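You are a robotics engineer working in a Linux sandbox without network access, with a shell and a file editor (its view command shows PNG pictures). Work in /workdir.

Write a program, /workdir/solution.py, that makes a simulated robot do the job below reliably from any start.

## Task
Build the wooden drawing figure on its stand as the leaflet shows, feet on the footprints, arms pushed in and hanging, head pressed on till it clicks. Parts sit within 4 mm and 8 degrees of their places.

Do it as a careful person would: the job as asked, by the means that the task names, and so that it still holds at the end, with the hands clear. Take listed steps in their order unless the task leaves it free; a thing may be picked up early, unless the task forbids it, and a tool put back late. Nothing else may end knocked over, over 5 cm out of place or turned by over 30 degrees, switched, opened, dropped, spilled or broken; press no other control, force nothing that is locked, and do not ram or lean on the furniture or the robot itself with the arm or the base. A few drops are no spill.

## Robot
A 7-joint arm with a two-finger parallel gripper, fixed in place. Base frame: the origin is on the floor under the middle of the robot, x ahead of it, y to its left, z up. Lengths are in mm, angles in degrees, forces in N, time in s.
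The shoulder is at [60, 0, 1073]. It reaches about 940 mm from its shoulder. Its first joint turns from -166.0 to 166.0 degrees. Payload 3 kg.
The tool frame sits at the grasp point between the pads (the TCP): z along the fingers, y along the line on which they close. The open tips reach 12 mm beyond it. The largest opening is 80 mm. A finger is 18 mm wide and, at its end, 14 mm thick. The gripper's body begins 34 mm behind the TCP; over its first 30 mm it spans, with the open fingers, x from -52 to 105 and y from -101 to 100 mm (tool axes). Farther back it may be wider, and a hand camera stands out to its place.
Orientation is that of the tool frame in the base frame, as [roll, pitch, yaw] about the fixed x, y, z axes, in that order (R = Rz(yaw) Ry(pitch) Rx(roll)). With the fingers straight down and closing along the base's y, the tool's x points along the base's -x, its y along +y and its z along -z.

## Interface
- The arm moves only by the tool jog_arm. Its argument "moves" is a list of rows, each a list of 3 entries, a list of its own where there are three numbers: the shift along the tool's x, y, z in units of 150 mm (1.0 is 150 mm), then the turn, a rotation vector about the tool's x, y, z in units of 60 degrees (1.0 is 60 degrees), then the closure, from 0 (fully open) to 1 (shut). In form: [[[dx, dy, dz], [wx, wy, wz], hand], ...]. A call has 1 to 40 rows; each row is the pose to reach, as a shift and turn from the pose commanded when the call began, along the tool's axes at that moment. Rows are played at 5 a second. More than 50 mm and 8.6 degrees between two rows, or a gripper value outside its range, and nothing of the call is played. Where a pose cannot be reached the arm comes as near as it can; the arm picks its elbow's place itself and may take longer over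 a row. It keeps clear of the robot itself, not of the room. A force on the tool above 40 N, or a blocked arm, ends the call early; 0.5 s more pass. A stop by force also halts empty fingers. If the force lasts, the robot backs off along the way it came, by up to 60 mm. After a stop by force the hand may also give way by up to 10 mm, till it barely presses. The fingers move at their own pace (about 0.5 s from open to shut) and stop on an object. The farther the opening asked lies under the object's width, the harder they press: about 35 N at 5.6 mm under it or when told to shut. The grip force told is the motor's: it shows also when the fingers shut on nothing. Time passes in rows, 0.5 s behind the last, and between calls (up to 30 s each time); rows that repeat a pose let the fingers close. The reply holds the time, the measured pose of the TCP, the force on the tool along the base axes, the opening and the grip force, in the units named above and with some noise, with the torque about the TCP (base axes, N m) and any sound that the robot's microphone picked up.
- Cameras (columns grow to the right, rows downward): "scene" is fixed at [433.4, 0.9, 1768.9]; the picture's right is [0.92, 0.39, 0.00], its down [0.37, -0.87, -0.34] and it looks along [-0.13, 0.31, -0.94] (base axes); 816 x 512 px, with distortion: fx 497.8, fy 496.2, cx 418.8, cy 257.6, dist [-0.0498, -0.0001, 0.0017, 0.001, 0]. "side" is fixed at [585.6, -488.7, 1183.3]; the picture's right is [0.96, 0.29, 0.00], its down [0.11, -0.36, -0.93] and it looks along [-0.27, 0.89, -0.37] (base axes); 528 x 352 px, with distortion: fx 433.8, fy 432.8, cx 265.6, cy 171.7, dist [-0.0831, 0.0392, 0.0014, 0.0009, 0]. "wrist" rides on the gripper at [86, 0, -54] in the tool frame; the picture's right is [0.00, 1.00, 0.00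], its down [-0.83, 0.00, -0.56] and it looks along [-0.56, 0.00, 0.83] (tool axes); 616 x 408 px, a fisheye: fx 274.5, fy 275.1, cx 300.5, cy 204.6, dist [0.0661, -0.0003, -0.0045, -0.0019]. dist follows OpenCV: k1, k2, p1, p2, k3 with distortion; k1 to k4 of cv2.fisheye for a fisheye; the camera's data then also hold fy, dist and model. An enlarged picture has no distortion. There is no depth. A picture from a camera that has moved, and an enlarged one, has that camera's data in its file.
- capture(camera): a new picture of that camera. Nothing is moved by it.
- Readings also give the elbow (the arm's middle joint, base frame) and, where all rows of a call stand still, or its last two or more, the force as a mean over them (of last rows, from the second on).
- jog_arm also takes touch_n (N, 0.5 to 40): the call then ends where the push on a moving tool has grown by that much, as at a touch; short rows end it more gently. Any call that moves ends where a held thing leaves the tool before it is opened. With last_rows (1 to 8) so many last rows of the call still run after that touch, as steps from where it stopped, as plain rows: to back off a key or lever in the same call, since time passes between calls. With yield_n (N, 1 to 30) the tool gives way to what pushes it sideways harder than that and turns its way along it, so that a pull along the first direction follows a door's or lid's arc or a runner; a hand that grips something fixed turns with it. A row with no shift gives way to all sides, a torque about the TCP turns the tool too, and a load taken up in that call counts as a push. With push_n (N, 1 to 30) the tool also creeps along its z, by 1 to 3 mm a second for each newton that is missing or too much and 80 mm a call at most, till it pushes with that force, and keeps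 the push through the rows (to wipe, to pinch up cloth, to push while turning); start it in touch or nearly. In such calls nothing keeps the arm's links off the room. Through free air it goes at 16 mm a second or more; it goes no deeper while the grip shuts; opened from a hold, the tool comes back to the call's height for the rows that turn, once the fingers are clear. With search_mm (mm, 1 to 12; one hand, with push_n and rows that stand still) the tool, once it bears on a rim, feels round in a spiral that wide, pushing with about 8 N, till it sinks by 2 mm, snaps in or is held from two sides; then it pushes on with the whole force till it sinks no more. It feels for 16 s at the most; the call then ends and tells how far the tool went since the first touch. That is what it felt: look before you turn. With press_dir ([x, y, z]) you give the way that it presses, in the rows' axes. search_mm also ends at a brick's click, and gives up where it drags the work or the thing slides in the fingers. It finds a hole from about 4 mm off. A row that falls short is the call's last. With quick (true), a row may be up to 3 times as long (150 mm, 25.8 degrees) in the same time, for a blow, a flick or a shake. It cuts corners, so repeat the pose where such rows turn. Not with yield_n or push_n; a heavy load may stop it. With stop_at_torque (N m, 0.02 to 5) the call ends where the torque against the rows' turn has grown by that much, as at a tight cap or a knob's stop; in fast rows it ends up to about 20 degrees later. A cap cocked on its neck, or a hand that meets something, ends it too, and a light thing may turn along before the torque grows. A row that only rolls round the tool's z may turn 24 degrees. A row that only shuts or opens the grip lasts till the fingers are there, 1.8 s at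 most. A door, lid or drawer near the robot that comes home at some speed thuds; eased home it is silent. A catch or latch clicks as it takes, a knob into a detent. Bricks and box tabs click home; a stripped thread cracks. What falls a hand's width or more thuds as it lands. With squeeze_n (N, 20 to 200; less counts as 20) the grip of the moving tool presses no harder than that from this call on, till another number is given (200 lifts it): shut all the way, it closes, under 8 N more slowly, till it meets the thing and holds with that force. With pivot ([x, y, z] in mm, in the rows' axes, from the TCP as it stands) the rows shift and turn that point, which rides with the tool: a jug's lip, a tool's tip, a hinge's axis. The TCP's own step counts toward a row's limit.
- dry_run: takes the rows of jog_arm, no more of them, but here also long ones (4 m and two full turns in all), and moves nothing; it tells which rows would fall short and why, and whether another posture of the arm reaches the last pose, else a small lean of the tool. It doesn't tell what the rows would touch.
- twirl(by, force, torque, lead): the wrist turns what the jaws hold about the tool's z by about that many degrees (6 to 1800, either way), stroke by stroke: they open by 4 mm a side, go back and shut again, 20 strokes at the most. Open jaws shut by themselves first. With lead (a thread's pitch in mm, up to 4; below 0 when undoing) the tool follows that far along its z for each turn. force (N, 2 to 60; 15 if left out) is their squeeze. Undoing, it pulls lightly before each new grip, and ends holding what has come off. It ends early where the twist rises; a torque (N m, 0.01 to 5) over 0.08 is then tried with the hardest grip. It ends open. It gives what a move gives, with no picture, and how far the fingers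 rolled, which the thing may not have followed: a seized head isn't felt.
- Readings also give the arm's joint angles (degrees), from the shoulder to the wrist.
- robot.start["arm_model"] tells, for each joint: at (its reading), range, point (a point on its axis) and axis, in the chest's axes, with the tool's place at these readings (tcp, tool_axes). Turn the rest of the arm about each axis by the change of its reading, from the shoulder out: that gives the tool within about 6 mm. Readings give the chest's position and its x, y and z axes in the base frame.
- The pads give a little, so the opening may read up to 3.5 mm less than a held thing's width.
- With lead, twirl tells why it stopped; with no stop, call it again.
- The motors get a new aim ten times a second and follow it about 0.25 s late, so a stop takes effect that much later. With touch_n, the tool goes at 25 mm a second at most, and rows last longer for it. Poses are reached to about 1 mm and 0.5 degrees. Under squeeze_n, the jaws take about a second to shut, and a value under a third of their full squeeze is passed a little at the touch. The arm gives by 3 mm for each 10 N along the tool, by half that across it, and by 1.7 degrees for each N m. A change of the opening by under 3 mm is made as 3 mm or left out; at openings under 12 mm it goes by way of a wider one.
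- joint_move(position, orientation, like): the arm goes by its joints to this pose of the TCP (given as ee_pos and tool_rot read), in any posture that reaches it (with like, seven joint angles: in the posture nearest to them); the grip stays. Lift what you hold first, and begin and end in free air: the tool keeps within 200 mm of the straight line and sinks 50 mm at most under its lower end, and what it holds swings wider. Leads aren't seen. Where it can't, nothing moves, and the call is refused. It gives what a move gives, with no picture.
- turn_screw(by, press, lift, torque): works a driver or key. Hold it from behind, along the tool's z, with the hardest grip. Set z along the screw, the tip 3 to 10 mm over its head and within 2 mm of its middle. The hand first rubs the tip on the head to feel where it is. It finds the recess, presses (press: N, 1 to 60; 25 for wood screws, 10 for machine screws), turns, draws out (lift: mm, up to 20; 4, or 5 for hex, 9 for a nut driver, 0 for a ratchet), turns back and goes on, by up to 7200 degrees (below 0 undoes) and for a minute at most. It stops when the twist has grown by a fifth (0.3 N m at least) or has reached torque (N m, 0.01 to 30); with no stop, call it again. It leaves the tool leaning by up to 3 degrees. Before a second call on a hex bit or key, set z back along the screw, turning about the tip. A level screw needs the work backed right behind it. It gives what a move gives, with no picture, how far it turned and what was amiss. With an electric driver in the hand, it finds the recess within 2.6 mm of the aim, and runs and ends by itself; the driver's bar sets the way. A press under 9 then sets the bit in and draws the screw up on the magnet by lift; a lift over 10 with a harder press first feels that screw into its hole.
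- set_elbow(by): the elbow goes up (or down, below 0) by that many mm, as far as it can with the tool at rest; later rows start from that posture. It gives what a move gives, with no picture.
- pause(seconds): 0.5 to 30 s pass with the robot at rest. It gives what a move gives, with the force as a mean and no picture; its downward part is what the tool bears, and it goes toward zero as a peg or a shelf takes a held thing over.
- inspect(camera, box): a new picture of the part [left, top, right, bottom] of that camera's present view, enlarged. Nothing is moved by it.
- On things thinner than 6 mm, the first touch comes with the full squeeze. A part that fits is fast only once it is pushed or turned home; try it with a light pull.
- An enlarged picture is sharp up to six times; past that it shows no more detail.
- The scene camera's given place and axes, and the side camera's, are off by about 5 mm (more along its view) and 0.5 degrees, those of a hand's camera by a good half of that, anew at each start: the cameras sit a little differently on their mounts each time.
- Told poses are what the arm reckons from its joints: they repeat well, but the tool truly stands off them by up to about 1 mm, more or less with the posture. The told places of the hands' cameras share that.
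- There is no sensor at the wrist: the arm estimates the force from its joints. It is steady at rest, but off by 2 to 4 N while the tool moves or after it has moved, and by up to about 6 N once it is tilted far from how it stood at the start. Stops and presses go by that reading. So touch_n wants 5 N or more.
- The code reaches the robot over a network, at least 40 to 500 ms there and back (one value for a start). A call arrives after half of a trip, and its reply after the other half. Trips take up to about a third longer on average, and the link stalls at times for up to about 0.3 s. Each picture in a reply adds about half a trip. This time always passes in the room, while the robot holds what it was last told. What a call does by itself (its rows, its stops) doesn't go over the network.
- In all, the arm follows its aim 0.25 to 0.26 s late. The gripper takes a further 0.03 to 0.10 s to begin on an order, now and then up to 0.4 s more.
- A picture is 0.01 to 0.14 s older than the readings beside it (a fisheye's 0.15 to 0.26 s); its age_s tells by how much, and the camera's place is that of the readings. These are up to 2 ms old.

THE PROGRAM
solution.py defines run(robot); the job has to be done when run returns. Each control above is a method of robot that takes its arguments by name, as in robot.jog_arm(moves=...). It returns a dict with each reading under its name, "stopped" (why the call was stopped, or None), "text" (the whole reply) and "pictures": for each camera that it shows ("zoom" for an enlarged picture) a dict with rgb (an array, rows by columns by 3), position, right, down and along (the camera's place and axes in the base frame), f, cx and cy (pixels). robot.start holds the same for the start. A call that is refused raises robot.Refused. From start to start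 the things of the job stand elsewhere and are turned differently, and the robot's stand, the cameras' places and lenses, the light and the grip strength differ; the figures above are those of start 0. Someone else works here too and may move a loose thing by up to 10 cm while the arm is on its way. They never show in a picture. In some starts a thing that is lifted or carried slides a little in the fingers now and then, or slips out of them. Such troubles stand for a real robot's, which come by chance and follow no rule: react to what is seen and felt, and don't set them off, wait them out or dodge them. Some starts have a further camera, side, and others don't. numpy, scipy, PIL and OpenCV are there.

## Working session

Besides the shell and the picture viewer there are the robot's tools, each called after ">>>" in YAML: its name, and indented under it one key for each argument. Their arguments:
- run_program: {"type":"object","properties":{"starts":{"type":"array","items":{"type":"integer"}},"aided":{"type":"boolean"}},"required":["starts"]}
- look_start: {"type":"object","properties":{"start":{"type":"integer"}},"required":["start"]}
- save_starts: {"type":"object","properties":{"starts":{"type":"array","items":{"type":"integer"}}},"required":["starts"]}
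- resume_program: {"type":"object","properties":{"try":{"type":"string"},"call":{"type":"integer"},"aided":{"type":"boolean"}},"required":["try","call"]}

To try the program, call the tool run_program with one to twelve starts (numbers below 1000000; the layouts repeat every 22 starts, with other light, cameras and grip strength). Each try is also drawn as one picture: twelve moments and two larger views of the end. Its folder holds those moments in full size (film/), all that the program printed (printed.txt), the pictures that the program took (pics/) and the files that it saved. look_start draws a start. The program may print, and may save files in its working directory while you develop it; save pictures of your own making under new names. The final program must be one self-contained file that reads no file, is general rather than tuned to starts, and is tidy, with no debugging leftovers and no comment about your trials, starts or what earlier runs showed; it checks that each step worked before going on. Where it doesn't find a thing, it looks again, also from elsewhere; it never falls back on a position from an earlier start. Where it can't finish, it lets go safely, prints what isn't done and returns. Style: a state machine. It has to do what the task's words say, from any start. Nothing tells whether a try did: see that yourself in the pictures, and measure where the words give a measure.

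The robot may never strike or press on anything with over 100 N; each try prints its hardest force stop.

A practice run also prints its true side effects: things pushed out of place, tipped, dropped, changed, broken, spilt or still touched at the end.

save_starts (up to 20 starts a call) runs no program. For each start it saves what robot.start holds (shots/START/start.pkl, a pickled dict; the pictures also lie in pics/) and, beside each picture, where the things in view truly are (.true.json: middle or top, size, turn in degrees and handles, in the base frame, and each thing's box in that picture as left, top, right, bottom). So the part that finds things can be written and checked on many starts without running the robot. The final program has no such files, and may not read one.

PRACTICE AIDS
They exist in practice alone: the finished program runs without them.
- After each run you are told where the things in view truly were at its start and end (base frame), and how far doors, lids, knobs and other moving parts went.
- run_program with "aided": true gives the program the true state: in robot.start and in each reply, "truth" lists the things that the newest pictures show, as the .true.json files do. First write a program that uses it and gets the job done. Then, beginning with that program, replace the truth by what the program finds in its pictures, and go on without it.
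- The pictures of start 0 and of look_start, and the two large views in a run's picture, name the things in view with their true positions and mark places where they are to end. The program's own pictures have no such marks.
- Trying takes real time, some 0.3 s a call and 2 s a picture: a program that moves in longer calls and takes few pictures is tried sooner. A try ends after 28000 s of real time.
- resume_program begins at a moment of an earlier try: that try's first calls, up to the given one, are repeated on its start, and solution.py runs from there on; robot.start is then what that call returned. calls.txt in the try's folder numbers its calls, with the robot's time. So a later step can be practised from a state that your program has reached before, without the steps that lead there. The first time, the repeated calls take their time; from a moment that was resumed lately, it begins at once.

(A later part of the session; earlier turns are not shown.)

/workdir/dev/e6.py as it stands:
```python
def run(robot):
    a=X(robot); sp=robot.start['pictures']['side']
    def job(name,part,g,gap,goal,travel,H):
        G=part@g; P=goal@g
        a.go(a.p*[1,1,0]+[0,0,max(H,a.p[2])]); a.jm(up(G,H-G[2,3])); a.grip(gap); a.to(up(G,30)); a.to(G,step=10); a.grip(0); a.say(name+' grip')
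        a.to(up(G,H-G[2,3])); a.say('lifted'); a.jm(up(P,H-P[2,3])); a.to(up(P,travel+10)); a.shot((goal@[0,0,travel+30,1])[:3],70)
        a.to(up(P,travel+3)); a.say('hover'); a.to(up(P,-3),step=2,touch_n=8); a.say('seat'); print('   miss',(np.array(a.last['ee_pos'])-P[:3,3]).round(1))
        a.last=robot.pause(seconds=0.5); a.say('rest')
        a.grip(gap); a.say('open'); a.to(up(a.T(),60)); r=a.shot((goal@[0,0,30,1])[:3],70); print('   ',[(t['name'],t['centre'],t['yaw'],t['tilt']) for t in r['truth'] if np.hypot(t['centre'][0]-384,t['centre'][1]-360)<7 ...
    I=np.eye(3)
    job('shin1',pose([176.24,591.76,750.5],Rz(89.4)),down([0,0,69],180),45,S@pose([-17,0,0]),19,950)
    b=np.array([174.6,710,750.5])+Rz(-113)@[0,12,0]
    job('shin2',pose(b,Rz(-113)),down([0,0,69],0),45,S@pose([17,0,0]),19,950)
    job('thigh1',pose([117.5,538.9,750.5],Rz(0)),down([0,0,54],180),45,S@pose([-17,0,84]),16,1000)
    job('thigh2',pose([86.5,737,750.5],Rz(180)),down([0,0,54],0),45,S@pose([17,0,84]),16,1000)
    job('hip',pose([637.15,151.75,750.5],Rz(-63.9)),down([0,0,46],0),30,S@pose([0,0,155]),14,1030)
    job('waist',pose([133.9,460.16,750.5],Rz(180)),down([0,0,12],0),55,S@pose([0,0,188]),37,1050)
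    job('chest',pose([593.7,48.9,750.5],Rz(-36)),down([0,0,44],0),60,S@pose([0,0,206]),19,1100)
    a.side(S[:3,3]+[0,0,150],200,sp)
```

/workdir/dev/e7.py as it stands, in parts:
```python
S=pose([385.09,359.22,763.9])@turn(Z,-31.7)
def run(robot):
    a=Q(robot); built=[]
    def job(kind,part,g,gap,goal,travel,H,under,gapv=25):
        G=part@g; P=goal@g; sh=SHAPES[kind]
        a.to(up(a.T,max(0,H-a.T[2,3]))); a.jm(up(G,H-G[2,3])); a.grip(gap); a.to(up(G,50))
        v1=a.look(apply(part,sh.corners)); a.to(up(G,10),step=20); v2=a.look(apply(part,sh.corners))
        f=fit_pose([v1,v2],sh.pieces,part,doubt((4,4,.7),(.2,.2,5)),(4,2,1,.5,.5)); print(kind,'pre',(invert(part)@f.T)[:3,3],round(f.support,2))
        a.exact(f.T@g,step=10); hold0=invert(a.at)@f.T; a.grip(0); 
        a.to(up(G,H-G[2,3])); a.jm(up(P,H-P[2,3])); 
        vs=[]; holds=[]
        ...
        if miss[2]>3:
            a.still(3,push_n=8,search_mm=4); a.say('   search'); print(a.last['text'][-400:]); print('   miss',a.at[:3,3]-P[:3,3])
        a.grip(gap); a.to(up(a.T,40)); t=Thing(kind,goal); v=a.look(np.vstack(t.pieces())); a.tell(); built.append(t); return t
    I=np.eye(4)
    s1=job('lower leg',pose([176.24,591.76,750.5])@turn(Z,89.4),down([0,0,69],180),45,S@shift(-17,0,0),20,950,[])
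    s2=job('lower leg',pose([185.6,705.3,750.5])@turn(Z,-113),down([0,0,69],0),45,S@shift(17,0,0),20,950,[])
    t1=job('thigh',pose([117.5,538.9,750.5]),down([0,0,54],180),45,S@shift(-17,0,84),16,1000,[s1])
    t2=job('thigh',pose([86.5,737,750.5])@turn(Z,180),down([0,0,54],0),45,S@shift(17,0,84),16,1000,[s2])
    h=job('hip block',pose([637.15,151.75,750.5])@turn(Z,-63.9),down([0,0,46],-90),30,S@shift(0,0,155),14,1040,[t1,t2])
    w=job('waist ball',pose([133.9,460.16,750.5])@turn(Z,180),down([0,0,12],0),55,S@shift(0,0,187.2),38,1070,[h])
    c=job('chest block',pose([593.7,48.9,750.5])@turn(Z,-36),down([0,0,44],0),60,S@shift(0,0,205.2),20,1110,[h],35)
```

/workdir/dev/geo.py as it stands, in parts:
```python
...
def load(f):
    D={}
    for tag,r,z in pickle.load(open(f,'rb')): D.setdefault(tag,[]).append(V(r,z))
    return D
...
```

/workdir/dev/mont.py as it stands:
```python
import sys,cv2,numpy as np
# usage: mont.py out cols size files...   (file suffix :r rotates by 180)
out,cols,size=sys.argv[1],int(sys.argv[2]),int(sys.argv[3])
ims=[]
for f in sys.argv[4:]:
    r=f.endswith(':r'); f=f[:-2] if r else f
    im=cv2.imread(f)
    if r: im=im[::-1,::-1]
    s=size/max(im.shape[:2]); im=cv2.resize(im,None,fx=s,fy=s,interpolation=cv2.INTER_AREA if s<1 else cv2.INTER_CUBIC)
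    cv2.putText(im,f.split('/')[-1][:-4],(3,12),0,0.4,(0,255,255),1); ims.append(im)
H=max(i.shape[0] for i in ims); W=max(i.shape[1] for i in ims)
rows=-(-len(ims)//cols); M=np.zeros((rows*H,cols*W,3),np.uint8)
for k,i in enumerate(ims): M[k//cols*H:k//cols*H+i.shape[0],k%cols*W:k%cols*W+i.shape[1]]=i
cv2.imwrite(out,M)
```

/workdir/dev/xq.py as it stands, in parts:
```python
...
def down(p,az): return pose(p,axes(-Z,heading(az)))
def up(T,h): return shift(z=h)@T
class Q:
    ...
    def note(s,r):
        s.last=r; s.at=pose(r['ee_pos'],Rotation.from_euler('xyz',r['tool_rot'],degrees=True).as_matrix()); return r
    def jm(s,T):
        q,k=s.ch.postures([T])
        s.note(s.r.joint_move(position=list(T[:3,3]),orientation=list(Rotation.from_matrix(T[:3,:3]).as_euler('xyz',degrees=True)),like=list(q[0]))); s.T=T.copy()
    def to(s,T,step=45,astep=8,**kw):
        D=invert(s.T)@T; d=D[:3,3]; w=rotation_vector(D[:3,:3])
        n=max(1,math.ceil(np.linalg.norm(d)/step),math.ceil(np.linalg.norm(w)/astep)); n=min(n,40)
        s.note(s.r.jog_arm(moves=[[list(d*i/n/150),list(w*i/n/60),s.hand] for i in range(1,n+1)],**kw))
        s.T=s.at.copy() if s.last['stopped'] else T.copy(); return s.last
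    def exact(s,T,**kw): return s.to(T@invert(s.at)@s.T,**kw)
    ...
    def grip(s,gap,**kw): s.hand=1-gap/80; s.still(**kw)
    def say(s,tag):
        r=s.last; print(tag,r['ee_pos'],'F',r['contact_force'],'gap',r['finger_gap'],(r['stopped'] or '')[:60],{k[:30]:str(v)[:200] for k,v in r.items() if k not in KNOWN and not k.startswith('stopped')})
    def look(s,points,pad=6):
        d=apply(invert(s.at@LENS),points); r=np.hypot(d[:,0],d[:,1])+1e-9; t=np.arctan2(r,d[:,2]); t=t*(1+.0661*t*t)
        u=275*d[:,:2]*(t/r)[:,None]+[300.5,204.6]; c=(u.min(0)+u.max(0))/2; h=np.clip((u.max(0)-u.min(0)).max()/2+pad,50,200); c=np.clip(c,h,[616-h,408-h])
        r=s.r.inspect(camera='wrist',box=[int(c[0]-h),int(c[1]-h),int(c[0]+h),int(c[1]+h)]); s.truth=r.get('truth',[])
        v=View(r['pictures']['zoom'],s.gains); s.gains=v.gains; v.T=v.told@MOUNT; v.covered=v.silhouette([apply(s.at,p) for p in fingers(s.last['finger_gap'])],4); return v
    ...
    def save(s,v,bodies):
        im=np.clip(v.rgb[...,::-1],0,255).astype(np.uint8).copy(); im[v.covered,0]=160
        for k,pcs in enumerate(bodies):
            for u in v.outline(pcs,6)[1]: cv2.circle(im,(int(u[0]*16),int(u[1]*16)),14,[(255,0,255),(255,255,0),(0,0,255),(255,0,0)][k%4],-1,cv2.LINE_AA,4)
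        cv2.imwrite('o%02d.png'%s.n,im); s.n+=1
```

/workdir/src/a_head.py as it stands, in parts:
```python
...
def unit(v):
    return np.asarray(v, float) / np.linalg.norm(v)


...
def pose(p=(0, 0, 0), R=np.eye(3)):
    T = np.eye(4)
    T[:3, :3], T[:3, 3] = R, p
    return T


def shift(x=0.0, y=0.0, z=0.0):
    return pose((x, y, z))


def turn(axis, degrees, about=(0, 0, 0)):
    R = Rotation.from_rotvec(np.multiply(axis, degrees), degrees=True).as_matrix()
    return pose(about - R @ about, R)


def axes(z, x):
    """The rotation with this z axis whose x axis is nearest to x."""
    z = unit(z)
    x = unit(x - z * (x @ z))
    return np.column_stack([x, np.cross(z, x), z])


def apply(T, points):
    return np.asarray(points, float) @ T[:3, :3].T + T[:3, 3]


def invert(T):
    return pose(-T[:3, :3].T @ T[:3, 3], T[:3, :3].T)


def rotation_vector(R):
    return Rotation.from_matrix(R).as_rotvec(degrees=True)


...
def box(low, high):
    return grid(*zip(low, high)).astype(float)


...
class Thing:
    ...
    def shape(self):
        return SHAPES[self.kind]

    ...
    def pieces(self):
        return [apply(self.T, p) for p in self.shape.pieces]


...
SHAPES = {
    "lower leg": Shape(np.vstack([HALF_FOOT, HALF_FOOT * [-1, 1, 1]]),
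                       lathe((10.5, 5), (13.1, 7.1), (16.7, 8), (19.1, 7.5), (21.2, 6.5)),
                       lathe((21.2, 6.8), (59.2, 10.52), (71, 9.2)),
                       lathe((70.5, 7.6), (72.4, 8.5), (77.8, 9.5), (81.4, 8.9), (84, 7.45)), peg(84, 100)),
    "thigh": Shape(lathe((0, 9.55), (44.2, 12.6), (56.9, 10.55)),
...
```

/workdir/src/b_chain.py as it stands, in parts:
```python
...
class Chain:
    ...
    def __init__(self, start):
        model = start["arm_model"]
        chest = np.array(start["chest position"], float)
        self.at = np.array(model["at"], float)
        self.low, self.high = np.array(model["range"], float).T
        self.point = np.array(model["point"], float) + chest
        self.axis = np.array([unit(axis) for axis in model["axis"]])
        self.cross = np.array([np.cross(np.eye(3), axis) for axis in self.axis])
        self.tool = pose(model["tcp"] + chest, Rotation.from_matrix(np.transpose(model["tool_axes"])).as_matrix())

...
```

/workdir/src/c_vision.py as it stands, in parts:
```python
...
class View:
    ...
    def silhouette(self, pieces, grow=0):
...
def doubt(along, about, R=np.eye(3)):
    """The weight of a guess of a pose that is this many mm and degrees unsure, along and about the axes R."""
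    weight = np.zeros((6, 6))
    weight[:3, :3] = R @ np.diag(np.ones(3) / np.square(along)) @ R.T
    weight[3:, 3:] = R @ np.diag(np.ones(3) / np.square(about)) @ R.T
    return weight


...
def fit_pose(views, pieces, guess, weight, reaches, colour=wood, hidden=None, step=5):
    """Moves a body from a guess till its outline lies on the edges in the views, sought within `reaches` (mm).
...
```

View /tmp/m.png

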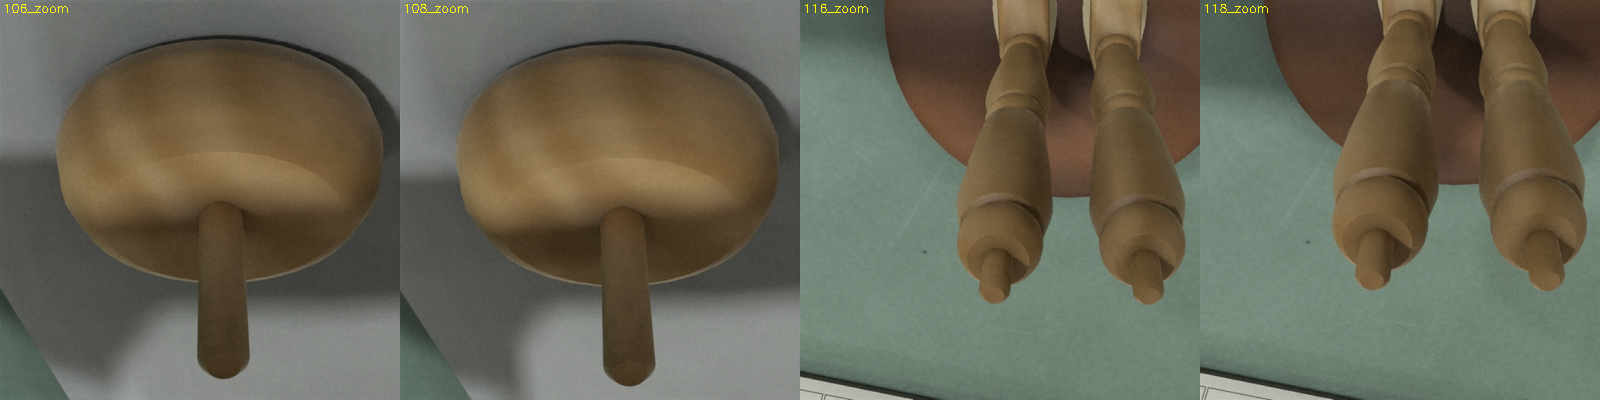

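```bash
cd /workdir; python3 - <<'EOF'
import pickle
s=pickle.load(open('shots/0/start.pkl','rb'))
open('dev/model0.py','w').write('MODEL='+repr({'arm_model':{k:(v.tolist() if hasattr(v,'tolist') else v) for k,v in s['arm_model'].items()},'chest position':list(s['chest position'])})+'\n')
t=open('dev/e7.py').read()
t=t.replace("a=Q(robot); built=[]","a=Q(robot,MODEL); a.hand=1-45/80; built=[Thing('lower leg',S@shift(x,0,0)) for x in(-17,17)]+[Thing('thigh',S@shift(x,0,84)) for x in(-17,17)]; t1,t2=built[2:]")
t='\n'.join(l for l in t.split('\n') if not l.strip().startswith(('s1=job','s2=job','t1=job','t2=job')))
t=t.replace("down([0,0,46],-90)","down([0,0,46],0)")
open('dev/e8.py','w').write(t)
EOF
cat src/a_head.py src/b_chain.py src/c_vision.py dev/xq.py dev/model0.py dev/e8.py > solution.py; python3 -c "import solution"
```

```text
(no output)
```

>>> resume_program:
  try: "010_start0"
  call: 85
  aided: true

```text
start 0: the program ran to its end; ended at 190 s after 63 calls; force stops 0; side effects: none; picture: runs/011_start0/film.png
truly, at the start (base frame, mm): figure stand middle [384.0, 360.0, 761.0], turned -32.0 degrees; wooden lower leg middle [187.0, 592.0, 799.0], turned 89.0 degrees; wooden thigh middle [117.0, 540.0, 791.0], turned -82.0 degrees; wooden arm middle [524.0, 243.0, 756.0], turned -102.0 degrees; wooden lower leg middle [174.0, 711.0, 799.0], turned -113.0 degrees; wooden thigh middle [86.0, 738.0, 791.0], turned 71.0 degrees; wooden arm middle [494.0, 141.0, 756.0], turned 138.0 degrees; wooden hip block middle [636.0, 153.0, 784.0], turned -63.0 degrees; wooden waist ball middle [133.0, 461.0, 758.0], turned -126.0 degrees; wooden chest block middle [593.0, 50.0, 786.0], turned -36.0 degrees; wooden head middle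 [529.0, 103.0, 762.0], turned 14.0 degrees; leg parts board middle [140.0, 642.0, 749.0], turned -45.0 degrees
truly, at the end (base frame, mm): figure stand middle [384.0, 360.0, 761.0], turned -32.0 degrees; wooden lower leg middle [363.0, 359.0, 812.0], turned -32.0 degrees; wooden thigh middle [369.0, 370.0, 888.0], turned -114.0 degrees; wooden arm middle [524.0, 243.0, 756.0], turned -102.0 degrees; wooden lower leg middle [393.0, 341.0, 812.0], turned -31.0 degrees; wooden thigh middle [399.0, 352.0, 888.0], turned -139.0 degrees; wooden arm middle [494.0, 141.0, 756.0], turned 138.0 degrees; wooden hip block middle [384.0, 361.0, 952.0], turned -32.0 degrees; wooden waist ball middle [385.0, 361.0, 960.0], turned 23.0 degrees; wooden chest block middle [385.0, 361.0, 1006.0], turned -31.0 degrees; wooden head middle [529.0, 103.0, 762.0], turned 14.0 degrees; drawing figure leaflet middle [580.0, 609.0, 873.0], turned -47.0 degrees; body parts board middle [567.0, 186.0, 820.0], turned -43.0 degrees
hip block pre [-0.18 -0.72  0.22] 0.57
   hold [ 0.23  1.08 46.65] was [ 0.23  0.24 46.48] [-0.31  0.08  0.88] 0.88
   hold [-0.51  0.71 46.69] was [ 0.23  0.24 46.48] [-0.54 -0.43  0.6 ] 0.94
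   target thigh [-1.04  1.11  0.03] [ 0.09 -0.06 -0.03] 1.0 12
   target thigh [-0.14  0.29  0.14] [ 0.18 -0.21 -0.14] 0.79 122
   hover err [ 0.32 -0.47 -0.48]
   seat [385.2, 360.3, 964.9] F [-0.6, -0.4, 4.7] gap 6.2  {}
   miss [ 0.42  0.33 -0.78]
     [('stand', [384.0, 360.0, 761.0], -32.0, 0), ('lower leg', [363.0, 359.0, 812.0], -32.0, 0), ('thigh', [369.0, 370.0, 889.0], -114.0, 0), ('lower leg', [393.0, 341.0, 812.0], -31.0, 0), ('thigh', [399.0, 352.0, 889.0], -139.0, 0), ('hip block', [384.0, 361.0, 952.0], -32.0, 0)]
waist ball pre [-0.12  0.12  0.38] 0.9
   hold [ 2.04  0.72 13.39] was [ 0.98 -0.13 12.82] [-0.3  -0.18  1.08] 1.0
   hold [ 2.06  0.74 12.76] was [ 0.98 -0.13 12.82] [-0.08 -0.39 -0.28] 1.0
   target hip block [-0.01  0.52 -0.47] [-0.26 -0.34 -0.05] 0.87 251
   hover err [-0.46  0.18 -0.38]
   seat [383.8, 362.0, 965.4] F [1.5, -1.4, -0.4] gap 31.9 stopped in row 22: the force on the tool changed by as much  {}
   miss [0.14 0.48 2.02]
     [('stand', [384.0, 360.0, 761.0], -32.0, 0), ('lower leg', [363.0, 359.0, 812.0], -32.0, 0), ('thigh', [369.0, 370.0, 889.0], -114.0, 0), ('lower leg', [393.0, 341.0, 812.0], -31.0, 0), ('thigh', [399.0, 352.0, 889.0], -139.0, 0), ('hip block', [384.0, 361.0, 952.0], -32.0, 0), ('waist ball', [384.0, 361.0, 960.0], 23.0, 0)]
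chest block pre [0.44 0.13 0.55] 0.83
   hold [-0.48  0.46 44.84] was [-0.54 -0.34 44.04] [-0.11  0.08  0.05] 0.94
   hold [-0.82  0.5  44.78] was [-0.54 -0.34 44.04] [-0.16 -0.34  0.46] 0.99
   target hip block [ 0.79 -0.23 -0.21] [ 0.17 -0.34  0.46] 0.78 67
   hover err [ 0.34 -0.36  0.32]
   seat [386.0, 359.9, 1015.1] F [0.2, -2.4, -0.4] gap 36.5 stopped in row 13: the force on the tool changed by as much  {}
   miss [-0.56  0.74  1.42]
     [('stand', [384.0, 360.0, 761.0], -32.0, 0), ('lower leg', [363.0, 359.0, 812.0], -32.0, 0), ('thigh', [369.0, 370.0, 888.0], -114.0, 0), ('lower leg', [393.0, 341.0, 812.0], -31.0, 0), ('thigh', [399.0, 352.0, 888.0], -139.0, 0), ('hip block', [384.0, 361.0, 952.0], -32.0, 0), ('waist ball', [385.0, 361.0, 960.0], 23.0, 0), ('chest block', [385.0, 361.0, 1006.0], -31.0, 0)]
```

```bash
cd /workdir; tail -2 runs/011_start0/calls.txt; cat >> dev/xq.py <<'EOF'
def sideshot(a,P,rad):
    c=np.array([585.6,-488.7,1183.3]); R=np.array([[0.96,0.29,0.0],[0.11,-0.36,-0.93],[-0.27,0.89,-0.37]]); d=R@(np.array(P)-c); u=433*d[:2]/d[2]+[265.6,171.7]; h=433*rad/d[2]
    r=a.r.inspect(camera='side',box=[int(max(0,u[0]-h)),int(max(0,u[1]-h)),int(u[0]+h),int(u[1]+h)]); a.truth=r.get('truth',[]); cv2.imwrite('o%02d.png'%a.n,cv2.resize(r['pictures']['zoom']['rgb'][...,::-1],(500,500))); a.n+=1
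def tell2(a):
    print('    ',[(t['name'][7:],t['centre'],t['yaw'],t['tilt']) for t in a.truth if t['name'][7:] in('stand','chest block','head','arm')])
EOF
cat > dev/e9.py <<'EOF'
S=pose([385.09,359.22,763.9])@turn(Z,-31.7)
def run(robot):
    a=Q(robot,MODEL); a.hand=1-60/80
    chest=Thing('chest block',S@shift(0,0,207)); sh=SHAPES['head']
    ax=unit([-0.07,-0.97,0.22]); part=pose([531.43,127.6,757.72],axes(ax,Z))   # x of the head is up
    al=np.radians(45); g=pose([0,0,33],axes([-np.sin(al),0,-np.cos(al)],-Z))
    G=part@g; a.to(up(a.T,60)); a.jm(up(G,300)); a.grip(50); a.to(up(G,60)); v1=a.look(apply(part,sh.corners)); a.to(up(G,25)); v2=a.look(apply(part,sh.corners))
    f=fit_pose([v1,v2],sh.pieces,part,doubt(4,5),(4,2,1,.5,.5)); print('pre',(invert(part)@f.T)[:3,3],round(f.support,2)); a.save(v2,[Thing('head',f.T).pieces()])
    a.exact(f.T@g,step=10); hold0=invert(a.at)@f.T; a.grip(0); a.say('grip')
    goal=S@shift(0,0,266)@turn(Z,-90); P=goal@g
    a.to(up(G,350)); a.jm(up(P,70)); vs=[]
    for h,dy in ((50,25),(28,0)):
        a.to(up(P,h)@shift(0,dy,0)); held=a.at@hold0
        v=a.look(np.vstack([apply(held,sh.corners),apply(chest.T,box((-30,-18,30),(30,18,74)))]))
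        f=fit_pose([v],sh.pieces,held,doubt((2,2,2),(4,4,4),a.at[:3,:3]),(4,2,1,.5,.5)); hold=invert(a.at)@f.T
        print('   hold',hold[:3,3],'was',hold0[:3,3],rotation_vector(hold[:3,:3]@hold0[:3,:3].T),round(f.support,2))
        v.covered|=v.silhouette(Thing('head',f.T).pieces(),3); vs.append(v)
    ft=fit_pose(vs,chest.shape.pieces,chest.T,doubt((3,3,1),(2,2,3)),(3,1.5,.7,.5,.5)); off=apply(ft.T,[0,0,74])-apply(chest.T,[0,0,74]); print('target',off,ft.support,ft.seen)
    a.save(v,[Thing('head',f.T).pieces(),Thing('chest block',ft.T).pieces()])
    P=pose(off)@goal@invert(hold)
    a.exact(up(P,21),step=10); a.exact(up(P,17),step=3)
    for h in (12,8,6,4,2,0,-2,-4,-6,-8):
        a.to(up(P,h),step=2); a.say('h%d %s'%(h,a.at[:3,3]-P[:3,3]))
        if 'heard' in a.last or a.last['contact_force'][2]>25: break
    a.look(np.vstack([apply(goal,sh.corners),apply(chest.T,box((-30,-18,30),(30,18,74)))])); tell2(a)
    a.to(up(P,0)); a.grip(50); a.to(up(a.T,70)); sideshot(a,S[:3,3]+[0,0,200],160); tell2(a)
EOF
cat src/a_head.py src/b_chain.py src/c_vision.py dev/xq.py dev/model0.py dev/e9.py > solution.py; python3 -c "import solution"
```

```text
147 189.3 s jog_arm
148 189.5 s inspect
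```

>>> resume_program:
  try: "011_start0"
  call: 148
  aided: true

```text
start 0: the program ran to its end; ended at 224 s after 28 calls; force stops 0; side effects: none; picture: runs/012_start0/film.png
truly, at the start (base frame, mm): figure stand middle [384.0, 360.0, 761.0], turned -32.0 degrees; wooden lower leg middle [187.0, 592.0, 799.0], turned 89.0 degrees; wooden thigh middle [117.0, 540.0, 791.0], turned -82.0 degrees; wooden arm middle [524.0, 243.0, 756.0], turned -102.0 degrees; wooden lower leg middle [174.0, 711.0, 799.0], turned -113.0 degrees; wooden thigh middle [86.0, 738.0, 791.0], turned 71.0 degrees; wooden arm middle [494.0, 141.0, 756.0], turned 138.0 degrees; wooden hip block middle [636.0, 153.0, 784.0], turned -63.0 degrees; wooden waist ball middle [133.0, 461.0, 758.0], turned -126.0 degrees; wooden chest block middle [593.0, 50.0, 786.0], turned -36.0 degrees; wooden head middle [529.0, 103.0, 762.0], turned 14.0 degrees; leg parts board middle [140.0, 642.0, 749.0], turned -45.0 degrees
truly, at the end (base frame, mm): figure stand middle [384.0, 360.0, 761.0], turned -32.0 degrees; wooden lower leg middle [363.0, 359.0, 812.0], turned -32.0 degrees; wooden thigh middle [369.0, 370.0, 888.0], turned -114.0 degrees; wooden arm middle [524.0, 243.0, 756.0], turned -102.0 degrees; wooden lower leg middle [393.0, 341.0, 812.0], turned -31.0 degrees; wooden thigh middle [399.0, 351.0, 888.0], turned -139.0 degrees; wooden arm middle [494.0, 141.0, 756.0], turned 138.0 degrees; wooden hip block middle [384.0, 361.0, 952.0], turned -32.0 degrees; wooden waist ball middle [384.0, 361.0, 960.0], turned 23.0 degrees; wooden chest block middle [384.0, 360.0, 1006.0], turned -31.0 degrees; wooden head middle [385.0, 361.0, 1057.0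], turned -154.0 degrees; drawing figure leaflet middle [580.0, 609.0, 873.0], turned -47.0 degrees
pre [-0.85  0.23  0.74] 1.0
grip [529.4, 94.8, 765.4] F [0.6, -2.3, 0.8] gap 28.4  {'mean force': '[0.57, -2.41, 0.81]'}
   hold [23.21 -1.44 24.24] was [23.54 -0.53 23.26] [0.06 0.24 0.08] 1.0
   hold [23.49 -1.81 23.85] was [23.54 -0.53 23.26] [0.1  0.64 0.14] 1.0
target [ 0.63  0.06 -1.2 ] 0.8953488372093024 258
h12 [ 0.3  -0.24 12.54] [384.1, 359.6, 1074.7] F [1.5, -2.8, 1.6] gap 28.4  {}
h8 [-0.1  -0.04  9.74] [383.7, 359.8, 1071.9] F [0.6, -1.8, 6.3] gap 28.4  {}
h6 [ 0.3  -0.14  8.94] [384.1, 359.7, 1071.1] F [0.2, -1.5, 9.1] gap 28.4  {}
h4 [ 0.6  -0.34  7.84] [384.4, 359.5, 1070.0] F [0.4, -1.4, 12.8] gap 28.4  {}
h2 [ 0.3  -0.84  7.34] [384.1, 359.0, 1069.5] F [0.7, -2.0, 15.7] gap 28.4  {}
h0 [0.4  0.16 3.84] [384.2, 360.0, 1066.0] F [2.1, -1.9, 10.2] gap 28.4  {'heard': 'snap'}
     [('stand', [384.0, 360.0, 761.0], -32.0, 0), ('arm', [524.0, 243.0, 756.0], -102.0, 89), ('arm', [494.0, 141.0, 756.0], 138.0, 89), ('chest block', [384.0, 360.0, 1006.0], -31.0, 0), ('head', [385.0, 361.0, 1057.0], -154.0, 1)]
     [('stand', [384.0, 360.0, 761.0], -32.0, 0), ('arm', [524.0, 243.0, 756.0], -102.0, 89), ('arm', [494.0, 141.0, 756.0], 138.0, 89), ('chest block', [384.0, 360.0, 1006.0], -31.0, 0), ('head', [385.0, 361.0, 1057.0], -154.0, 1)]
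```

```bash
cd /workdir; tail -1 runs/012_start0/calls.txt; cat > dev/e10.py <<'EOF'
S=pose([385.09,359.22,763.9])@turn(Z,-31.7)
def run(robot):
    a=Q(robot,MODEL); a.hand=1-50/80
    chest=Thing('chest block',S@shift(0,0,207)); sh=SHAPES['arm']
    part=pose([468.03,262.58,761.26],axes(np.array([-0.98,0.21,0.02]),np.array([-0.21,-0.95,-0.25])))
    ax=part[:3,2]; G=pose(apply(part,[0,0,-62]),axes(-Z,-ax)); g=invert(part)@G
    a.to(up(a.T,60)); a.jm(up(G,330)); a.grip(35); a.to(up(G,170)); v1=a.look(apply(part,sh.corners)); a.to(up(G,100)); v2=a.look(apply(part,sh.corners))
    f=fit_pose([v1,v2],sh.pieces,part,doubt(4,5),(4,2,1,.5,.5)); print('pre',(invert(part)@f.T)[:3,3],round(f.support,2)); a.save(v2,[Thing('arm',f.T).pieces()])
    EOFX
EOF
python3 - <<'EOF'
import numpy as np
# where is the T and would the hand hit it?
print(np.array([468.03,262.58])+62*np.array([0.98,-0.21]), np.array([540.75,179.48])-62*np.array([0.66,0.75]))
EOF
python3 dev/mont.py /tmp/m.png 3 500 runs/012_start0/o0*.png
```

```text
176 223.4 s inspect
[528.79 249.56] [499.83 132.98]
```

View /tmp/m.png

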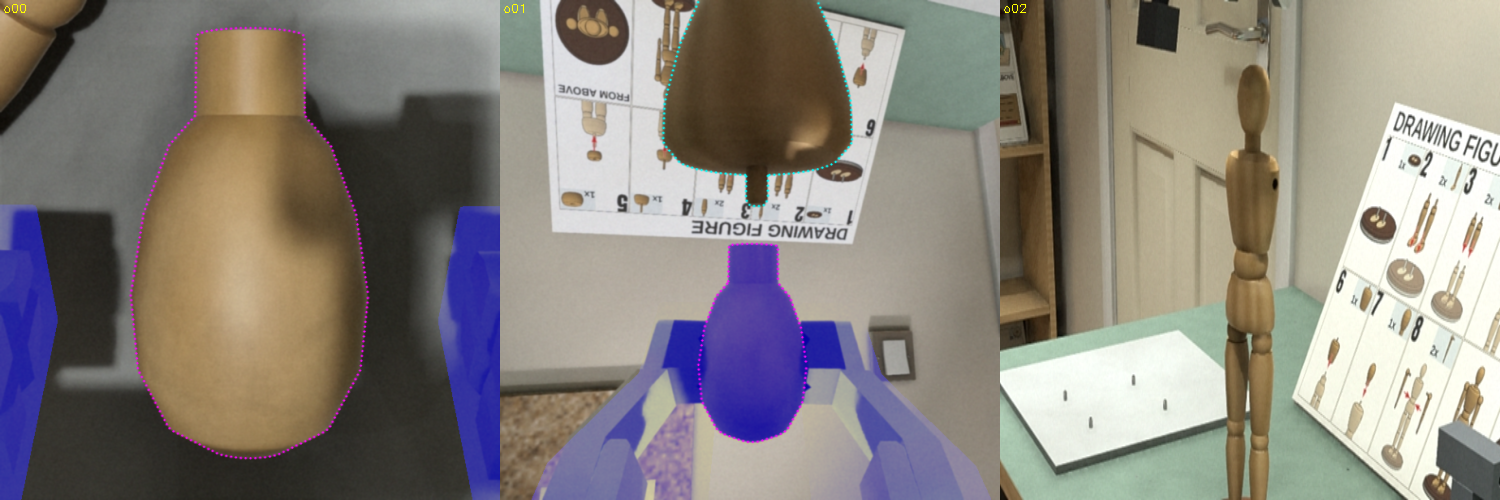

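```bash
cd /workdir; cat > dev/e10.py <<'EOF'
S=pose([385.09,359.22,763.9])@turn(Z,-31.7)
def run(robot):
    a=Q(robot,MODEL); a.hand=1-50/80
    chest=Thing('chest block',S@shift(0,0,207)); sh=SHAPES['arm']
    part=pose([540.75,179.48,761.15],axes(np.array([0.66,0.75,0.02]),np.array([-0.72,0.65,-0.25])))
    ax=part[:3,2]; G=pose(apply(part,[0,0,-64])+[0,0,4.5],axes(-Z,-ax)); g=invert(part)@G
    a.to(up(a.T,60)); a.jm(up(G,330)); a.grip(35); a.to(up(G,120)@shift(-30)); v1=a.look(apply(part,sh.corners)); a.to(up(G,50)); v2=a.look(apply(part,sh.corners))
    f=fit_pose([v1,v2],sh.pieces,part,doubt(4,5),(4,2,1,.5,.5)); print('pre',(invert(part)@f.T)[:3,3],rotation_vector((invert(part)@f.T)[:3,:3]),round(f.support,2)); a.save(v2,[Thing('arm',f.T).pieces()])
    a.exact(pose(apply(f.T,[0,0,-64])+[0,0,4.5],G[:3,:3]),step=10); hold0=invert(a.at)@f.T; a.grip(0); a.say('grip')
    goal=S@shift(41.5,0,253.5)@turn(Z,180)@turn(X,90); P=goal@g; out=S[:3,0]
    a.to(up(G,350)); a.jm(up(pose(out*70)@P,70)); vs=[]
    for d,h in ((70,10),(25,0)):
        a.to(pose(out*d+Z*h)@P); held=a.at@hold0
        v=a.look(np.vstack([apply(held,sh.corners),apply(chest.T,chest.shape.corners)]))
        f=fit_pose([v],sh.pieces,held,doubt((2,2,2),(4,4,4),a.at[:3,:3]),(4,2,1,.5,.5)); hold=invert(a.at)@f.T
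        print('   hold',hold[:3,3],'was',hold0[:3,3],rotation_vector(hold[:3,:3]@hold0[:3,:3].T),round(f.support,2))
        v.covered|=v.silhouette(Thing('arm',f.T).pieces(),3); vs.append(v)
    ft=fit_pose(vs,chest.shape.pieces,chest.T,doubt((3,3,1),(2,2,3)),(3,1.5,.7,.5,.5)); print('target',(invert(chest.T)@ft.T)[:3,3],rotation_vector((invert(chest.T)@ft.T)[:3,:3]),ft.support,ft.seen)
    for v in vs: a.save(v,[Thing('arm',v.told@invert(vs[-1].told)@f.T).pieces(),Thing('chest block',ft.T).pieces()])
    P=ft.T@invert(chest.T)@goal@invert(hold)
    a.exact(pose(out*24)@P,step=10); a.exact(pose(out*19)@P,step=3)
    for h in (16,13,10,7,4,2,0,-2,-4):
        a.to(pose(out*h)@P,step=2); F=np.array(a.last['contact_force'])@S[:3,:3]; a.say('h%d %s F %s'%(h,(a.at[:3,3]-P[:3,3])@S[:3,:3],F))
        if h in (10,2,-4): v=a.look(np.vstack([apply(a.at@hold,box((-11,-11,-30),(27,11,11))),apply(chest.T,chest.shape.corners)])); a.save(v,[]); tell2(a)
        if 'heard' in a.last or F[0]>8: break
    sideshot(a,S[:3,3]+[0,0,220],140); tell2(a)
EOF
cat src/a_head.py src/b_chain.py src/c_vision.py dev/xq.py dev/model0.py dev/e10.py > solution.py; python3 -c "import solution"
```

```text
(no output)
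```

>>> resume_program:
  try: "012_start0"
  call: 176
  aided: true

```text
start 0: the program ran to its end; ended at 254 s after 30 calls; force stops 0; side effects: mk arm1 is still touched; picture: runs/013_start0/film.png
truly, at the start (base frame, mm): figure stand middle [384.0, 360.0, 761.0], turned -32.0 degrees; wooden lower leg middle [187.0, 592.0, 799.0], turned 89.0 degrees; wooden thigh middle [117.0, 540.0, 791.0], turned -82.0 degrees; wooden arm middle [524.0, 243.0, 756.0], turned -102.0 degrees; wooden lower leg middle [174.0, 711.0, 799.0], turned -113.0 degrees; wooden thigh middle [86.0, 738.0, 791.0], turned 71.0 degrees; wooden arm middle [494.0, 141.0, 756.0], turned 138.0 degrees; wooden hip block middle [636.0, 153.0, 784.0], turned -63.0 degrees; wooden waist ball middle [133.0, 461.0, 758.0], turned -126.0 degrees; wooden chest block middle [593.0, 50.0, 786.0], turned -36.0 degrees; wooden head middle [529.0, 103.0, 762.0], turned 14.0 degrees; leg parts board middle [140.0, 642.0, 749.0], turned -45.0 degrees
truly, at the end (base frame, mm): figure stand middle [384.0, 360.0, 761.0], turned -32.0 degrees; wooden lower leg middle [363.0, 360.0, 812.0], turned -32.0 degrees; wooden thigh middle [368.0, 371.0, 888.0], turned -114.0 degrees; wooden arm middle [524.0, 243.0, 756.0], turned -102.0 degrees; wooden lower leg middle [392.0, 341.0, 812.0], turned -31.0 degrees; wooden thigh middle [398.0, 352.0, 889.0], turned -139.0 degrees; wooden arm middle [377.0, 293.0, 1014.0], turned 147.0 degrees; wooden hip block middle [382.0, 362.0, 952.0], turned -32.0 degrees; wooden waist ball middle [382.0, 362.0, 960.0], turned 22.0 degrees; wooden chest block middle [381.0, 362.0, 1006.0], turned -33.0 degrees; wooden head middle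 [380.0, 363.0, 1057.0], turned -156.0 degrees; body parts board middle [567.0, 186.0, 820.0], turned -43.0 degrees; drawing figure leaflet middle [580.0, 609.0, 873.0], turned -47.0 degrees
pre [ 0.26 -0.22 -0.11] [ 0.45 -0.03 -0.4 ] 0.93
grip [497.9, 131.4, 764.5] F [-0.3, -1.1, 0.9] gap 13.0  {'mean force': '[-0.24, -1.16, 0.97]'}
   hold [-63.65  -1.05   2.98] was [-64.15  -0.36   3.63] [-1.71  0.08 -0.29] 0.81
   hold [-63.72  -1.16   2.33] was [-64.15  -0.36   3.63] [-1.07  0.26 -0.35] 0.79
target [ 0.99 -0.27  0.34] [ 1.09  0.13 -1.06] 0.7700534759358288 187
h16 [16.1  -0.37  0.04] F [ 1.04 -0.54 -0.2 ] [398.9, 273.1, 1019.5] F [0.6, -1.0, -0.2] gap 13.0  {}
h13 [12.94  0.38 -0.06] F [ 0.55 -1.07 -0.4 ] [396.6, 275.4, 1019.4] F [-0.1, -1.2, -0.4] gap 13.0  {}
h10 [10.01 -0.02 -0.66] F [ 1.62 -0.53  0.1 ] [393.9, 276.6, 1018.8] F [1.1, -1.3, 0.1] gap 13.0  {}
     [('stand', [384.0, 360.0, 761.0], -32.0, 0), ('arm', [524.0, 243.0, 756.0], -102.0, 89), ('arm', [388.0, 285.0, 1014.0], 147.0, 88), ('chest block', [383.0, 360.0, 1006.0], -32.0, 1), ('head', [383.0, 361.0, 1057.0], -155.0, 1)]
h7 [ 7.13  0.08 -0.16] F [ 1.24 -0.29  0.7 ] [391.5, 278.2, 1019.3] F [0.9, -0.9, 0.7] gap 13.0  {}
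h4 [ 4.16  0.13 -0.66] F [ 0.79 -1.28  0.6 ] [389.0, 279.8, 1018.8] F [0.0, -1.5, 0.6] gap 13.0  {}
h2 [ 2.41  0.11 -0.46] F [ 0.19 -1.64  0.3 ] [387.5, 280.7, 1019.0] F [-0.7, -1.5, 0.3] gap 13.0  {}
     [('stand', [384.0, 360.0, 761.0], -32.0, 0), ('arm', [524.0, 243.0, 756.0], -102.0, 89), ('arm', [381.0, 289.0, 1014.0], 147.0, 88), ('chest block', [383.0, 360.0, 1006.0], -33.0, 1), ('head', [382.0, 361.0, 1057.0], -156.0, 1)]
h0 [ 0.81 -0.53 -0.16] F [ 0.91 -1.09  0.  ] [385.8, 281.0, 1019.3] F [0.2, -1.4, 0.0] gap 13.0  {}
h-2 [-1.59  0.11 -0.06] F [ 0.1  -1.11 -1.3 ] [384.1, 282.8, 1019.4] F [-0.5, -1.0, -1.3] gap 13.0  {}
h-4 [-3.72  0.32 -0.06] F [ 0.52 -1.79  0.3 ] [382.4, 284.1, 1019.4] F [-0.5, -1.8, 0.3] gap 13.0  {}
     [('stand', [384.0, 360.0, 761.0], -32.0, 0), ('arm', [524.0, 243.0, 756.0], -102.0, 89), ('arm', [377.0, 293.0, 1014.0], 147.0, 88), ('chest block', [381.0, 362.0, 1006.0], -33.0, 1), ('head', [380.0, 363.0, 1057.0], -156.0, 2)]
     [('stand', [384.0, 360.0, 761.0], -32.0, 0), ('arm', [524.0, 243.0, 756.0], -102.0, 89), ('arm', [377.0, 293.0, 1014.0], 147.0, 88), ('chest block', [381.0, 362.0, 1006.0], -33.0, 1), ('head', [380.0, 363.0, 1057.0], -156.0, 2)]
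```

```bash
cd /workdir; tail -8 runs/013_start0/calls.txt;  python3 dev/mont.py /tmp/m.png 4 400 runs/013_start0/o0*.png
```

```text
199 249.3 s jog_arm
200 250.2 s jog_arm
201 250.3 s inspect
202 251.3 s jog_arm
203 252.4 s jog_arm
204 253.5 s jog_arm
205 253.7 s inspect
206 254.0 s inspect
```

View /tmp/m.png

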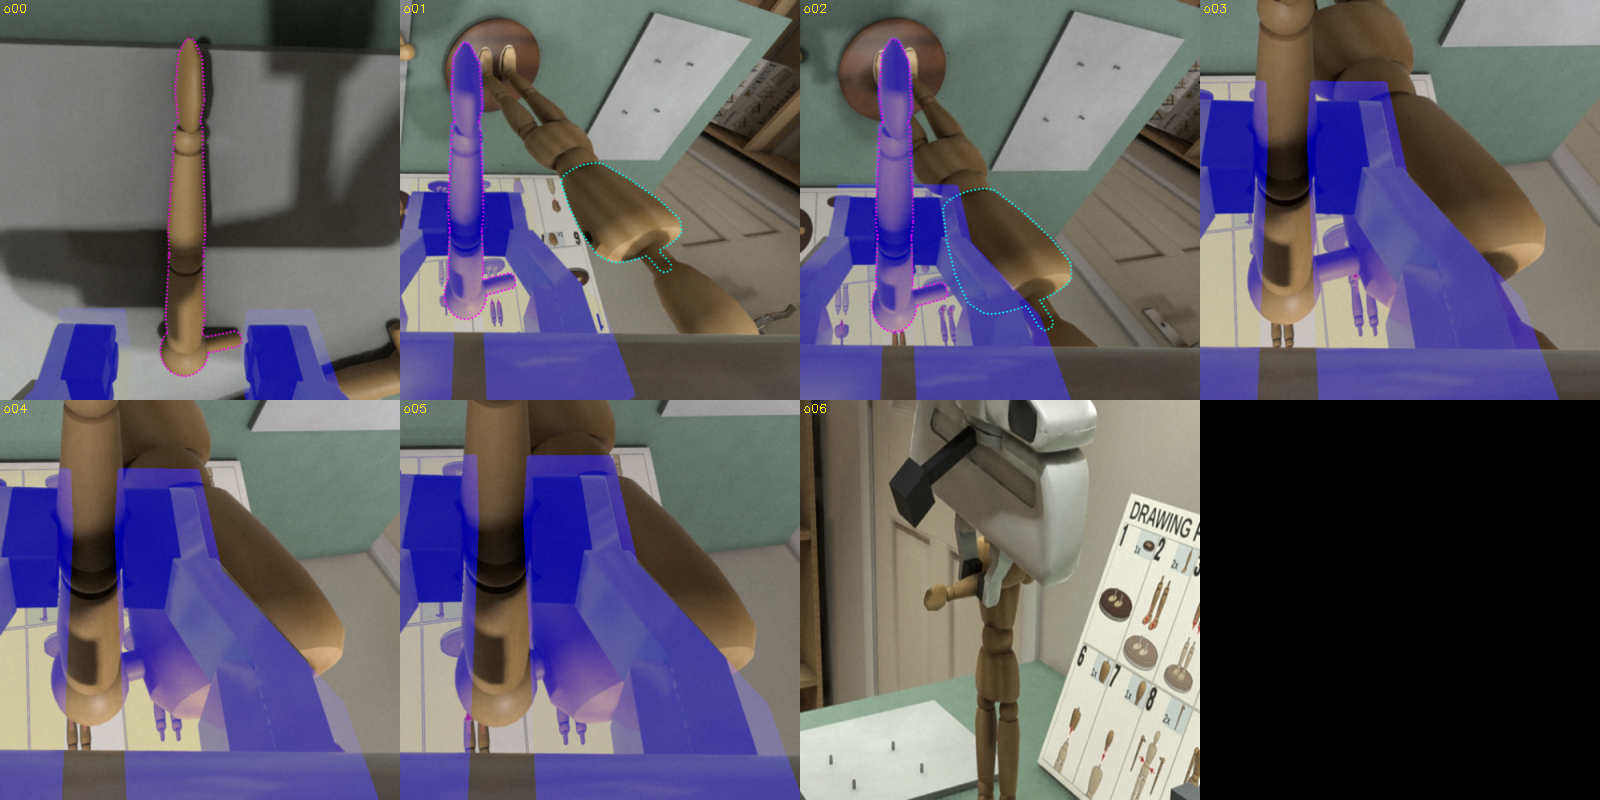

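```bash
cd /workdir; cat > dev/e11.py <<'EOF'
S=pose([385.09,359.22,763.9])@turn(Z,-31.7)
def run(robot):
    a=Q(robot,MODEL); a.hand=1; out=S[:3,0]; P=a.T.copy()
    for h in (-2,-4,-6,-3,1,3.5):
        a.to(pose(out*h)@P,step=2); F=np.array(a.last['contact_force'])@S[:3,:3]; a.say('h%d F %s'%(h,F)); sideshot(a,S[:3,3]+[0,0,220],140); tell2(a)
    a.grip(35); a.say('open')
    for k in range(4): sideshot(a,S[:3,3]+[0,0,220],140); tell2(a)
    a.to(up(a.T,80)); a.note(robot.pause(seconds=2)); sideshot(a,S[:3,3]+[0,0,220],140); tell2(a)
EOF
cat src/a_head.py src/b_chain.py src/c_vision.py dev/xq.py dev/model0.py dev/e11.py > solution.py; python3 -c "import solution"
```

```text
(no output)
```

>>> resume_program:
  try: "013_start0"
  call: 204
  aided: true

```text
start 0: the program ran to its end; ended at 268 s after 20 calls; force stops 0; side effects: none; picture: runs/014_start0/film.png
truly, at the start (base frame, mm): figure stand middle [384.0, 360.0, 761.0], turned -32.0 degrees; wooden lower leg middle [187.0, 592.0, 799.0], turned 89.0 degrees; wooden thigh middle [117.0, 540.0, 791.0], turned -82.0 degrees; wooden arm middle [524.0, 243.0, 756.0], turned -102.0 degrees; wooden lower leg middle [174.0, 711.0, 799.0], turned -113.0 degrees; wooden thigh middle [86.0, 738.0, 791.0], turned 71.0 degrees; wooden arm middle [494.0, 141.0, 756.0], turned 138.0 degrees; wooden hip block middle [636.0, 153.0, 784.0], turned -63.0 degrees; wooden waist ball middle [133.0, 461.0, 758.0], turned -126.0 degrees; wooden chest block middle [593.0, 50.0, 786.0], turned -36.0 degrees; wooden head middle [529.0, 103.0, 762.0], turned 14.0 degrees; leg parts board middle [140.0, 642.0, 749.0], turned -45.0 degrees
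truly, at the end (base frame, mm): figure stand middle [384.0, 360.0, 761.0], turned -32.0 degrees; wooden lower leg middle [363.0, 359.0, 812.0], turned -32.0 degrees; wooden thigh middle [370.0, 370.0, 888.0], turned -114.0 degrees; wooden arm middle [524.0, 243.0, 756.0], turned -102.0 degrees; wooden lower leg middle [393.0, 341.0, 812.0], turned -31.0 degrees; wooden thigh middle [399.0, 352.0, 888.0], turned -139.0 degrees; wooden arm middle [409.0, 335.0, 954.0], turned 147.0 degrees; wooden hip block middle [384.0, 360.0, 952.0], turned -32.0 degrees; wooden waist ball middle [384.0, 361.0, 960.0], turned 22.0 degrees; wooden chest block middle [385.0, 360.0, 1006.0], turned -34.0 degrees; wooden head middle [385.0, 360.0, 1057.0], turned -157.0 degrees; body parts board middle [567.0, 186.0, 820.0], turned -43.0 degrees
 1.9 ] [377.7, 287.0, 1019.5] F [0.8, -1.9, 1.9] gap 13.0  {}
     [('stand', [384.0, 360.0, 761.0], -32.0, 0), ('arm', [524.0, 243.0, 756.0], -102.0, 89), ('arm', [372.0, 296.0, 1014.0], 147.0, 88), ('chest block', [377.0, 364.0, 1006.0], -33.0, 1), ('head', [377.0, 365.0, 1058.0], -156.0, 1)]
h-3 F [-0.35 -1.15  1.2 ] [379.2, 285.1, 1019.4] F [-0.9, -0.8, 1.2] gap 13.0  {}
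     [('stand', [384.0, 360.0, 761.0], -32.0, 0), ('arm', [524.0, 243.0, 756.0], -102.0, 89), ('arm', [374.0, 294.0, 1014.0], 147.0, 88), ('chest block', [380.0, 363.0, 1006.0], -33.0, 1), ('head', [379.0, 363.0, 1058.0], -156.0, 1)]
h1 F [ 1.69 -0.84 -0.9 ] [383.4, 283.0, 1018.9] F [1.0, -1.6, -0.9] gap 13.0  {}
     [('stand', [384.0, 360.0, 761.0], -32.0, 0), ('arm', [524.0, 243.0, 756.0], -102.0, 89), ('arm', [377.0, 292.0, 1013.0], 147.0, 88), ('chest block', [383.0, 360.0, 1006.0], -33.0, 1), ('head', [383.0, 361.0, 1057.0], -156.0, 1)]
h3 F [-0.37 -0.93 -0.4 ] [385.3, 282.3, 1018.9] F [-0.8, -0.6, -0.4] gap 13.0  {}
     [('stand', [384.0, 360.0, 761.0], -32.0, 0), ('arm', [524.0, 243.0, 756.0], -102.0, 89), ('arm', [379.0, 291.0, 1014.0], 147.0, 89), ('chest block', [385.0, 359.0, 1006.0], -33.0, 1), ('head', [384.0, 360.0, 1057.0], -156.0, 1)]
open [385.2, 282.4, 1019.0] F [-0.7, -0.8, 0.2] gap 35.0  {'mean force': '[-0.67, -0.72, 0.14]'}
     [('stand', [384.0, 360.0, 761.0], -32.0, 0), ('arm', [524.0, 243.0, 756.0], -102.0, 89), ('arm', [418.0, 351.0, 954.0], 146.0, 5), ('chest block', [388.0, 366.0, 1006.0], -34.0, 4), ('head', [390.0, 368.0, 1057.0], -157.0, 4)]
     [('stand', [384.0, 360.0, 761.0], -32.0, 0), ('arm', [524.0, 243.0, 756.0], -102.0, 89), ('arm', [406.0, 330.0, 954.0], 147.0, 7), ('chest block', [381.0, 355.0, 1006.0], -34.0, 2), ('head', [381.0, 353.0, 1057.0], -157.0, 2)]
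     [('stand', [384.0, 360.0, 761.0], -32.0, 0), ('arm', [524.0, 243.0, 756.0], -102.0, 89), ('arm', [408.0, 335.0, 954.0], 147.0, 9), ('chest block', [385.0, 361.0, 1006.0], -34.0, 0), ('head', [385.0, 361.0, 1057.0], -157.0, 1)]
     [('stand', [384.0, 360.0, 761.0], -32.0, 0), ('arm', [524.0, 243.0, 756.0], -102.0, 89), ('arm', [408.0, 335.0, 954.0], 147.0, 8), ('chest block', [384.0, 360.0, 1006.0], -34.0, 0), ('head', [385.0, 360.0, 1057.0], -157.0, 1)]
     [('stand', [384.0, 360.0, 761.0], -32.0, 0), ('arm', [524.0, 243.0, 756.0], -102.0, 89), ('arm', [409.0, 335.0, 954.0], 147.0, 7), ('chest block', [385.0, 360.0, 1006.0], -34.0, 0), ('head', [385.0, 360.0, 1057.0], -157.0, 1)]
```

```bash
cd /workdir; head -4 runs/014_start0/printed.txt | cut -c1-260; python3 dev/mont.py /tmp/m.png 4 400 runs/014_start0/o0[26789].png runs/014_start0/o10.png
```

```text
h-2 F [ 1.65 -1.92  0.4 ] [381.1, 284.7, 1019.3] F [0.4, -2.5, 0.4] gap 13.0  {}
     [('stand', [384.0, 360.0, 761.0], -32.0, 0), ('arm', [524.0, 243.0, 756.0], -102.0, 89), ('arm', [375.0, 294.0, 1014.0], 147.0, 88), ('chest block', [381.0, 362.0, 1006.0], -33.0, 1), ('head', [380.0, 363.0, 1057.0], -156.0, 1)]
h-4 F [ 1.12 -1.43  0.8 ] [379.2, 285.4, 1019.4] F [0.2, -1.8, 0.8] gap 13.0  {}
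     [('stand', [384.0, 360.0, 761.0], -32.0, 0), ('arm', [524.0, 243.0, 756.0], -102.0, 89), ('arm', [373.0, 294.0, 1014.0], 147.0, 88), ('chest block', [379.0, 363.0, 1006.0], -33.0, 1), ('head', [378.0, 364.0, 1058.0], -156.0, 1)]
```

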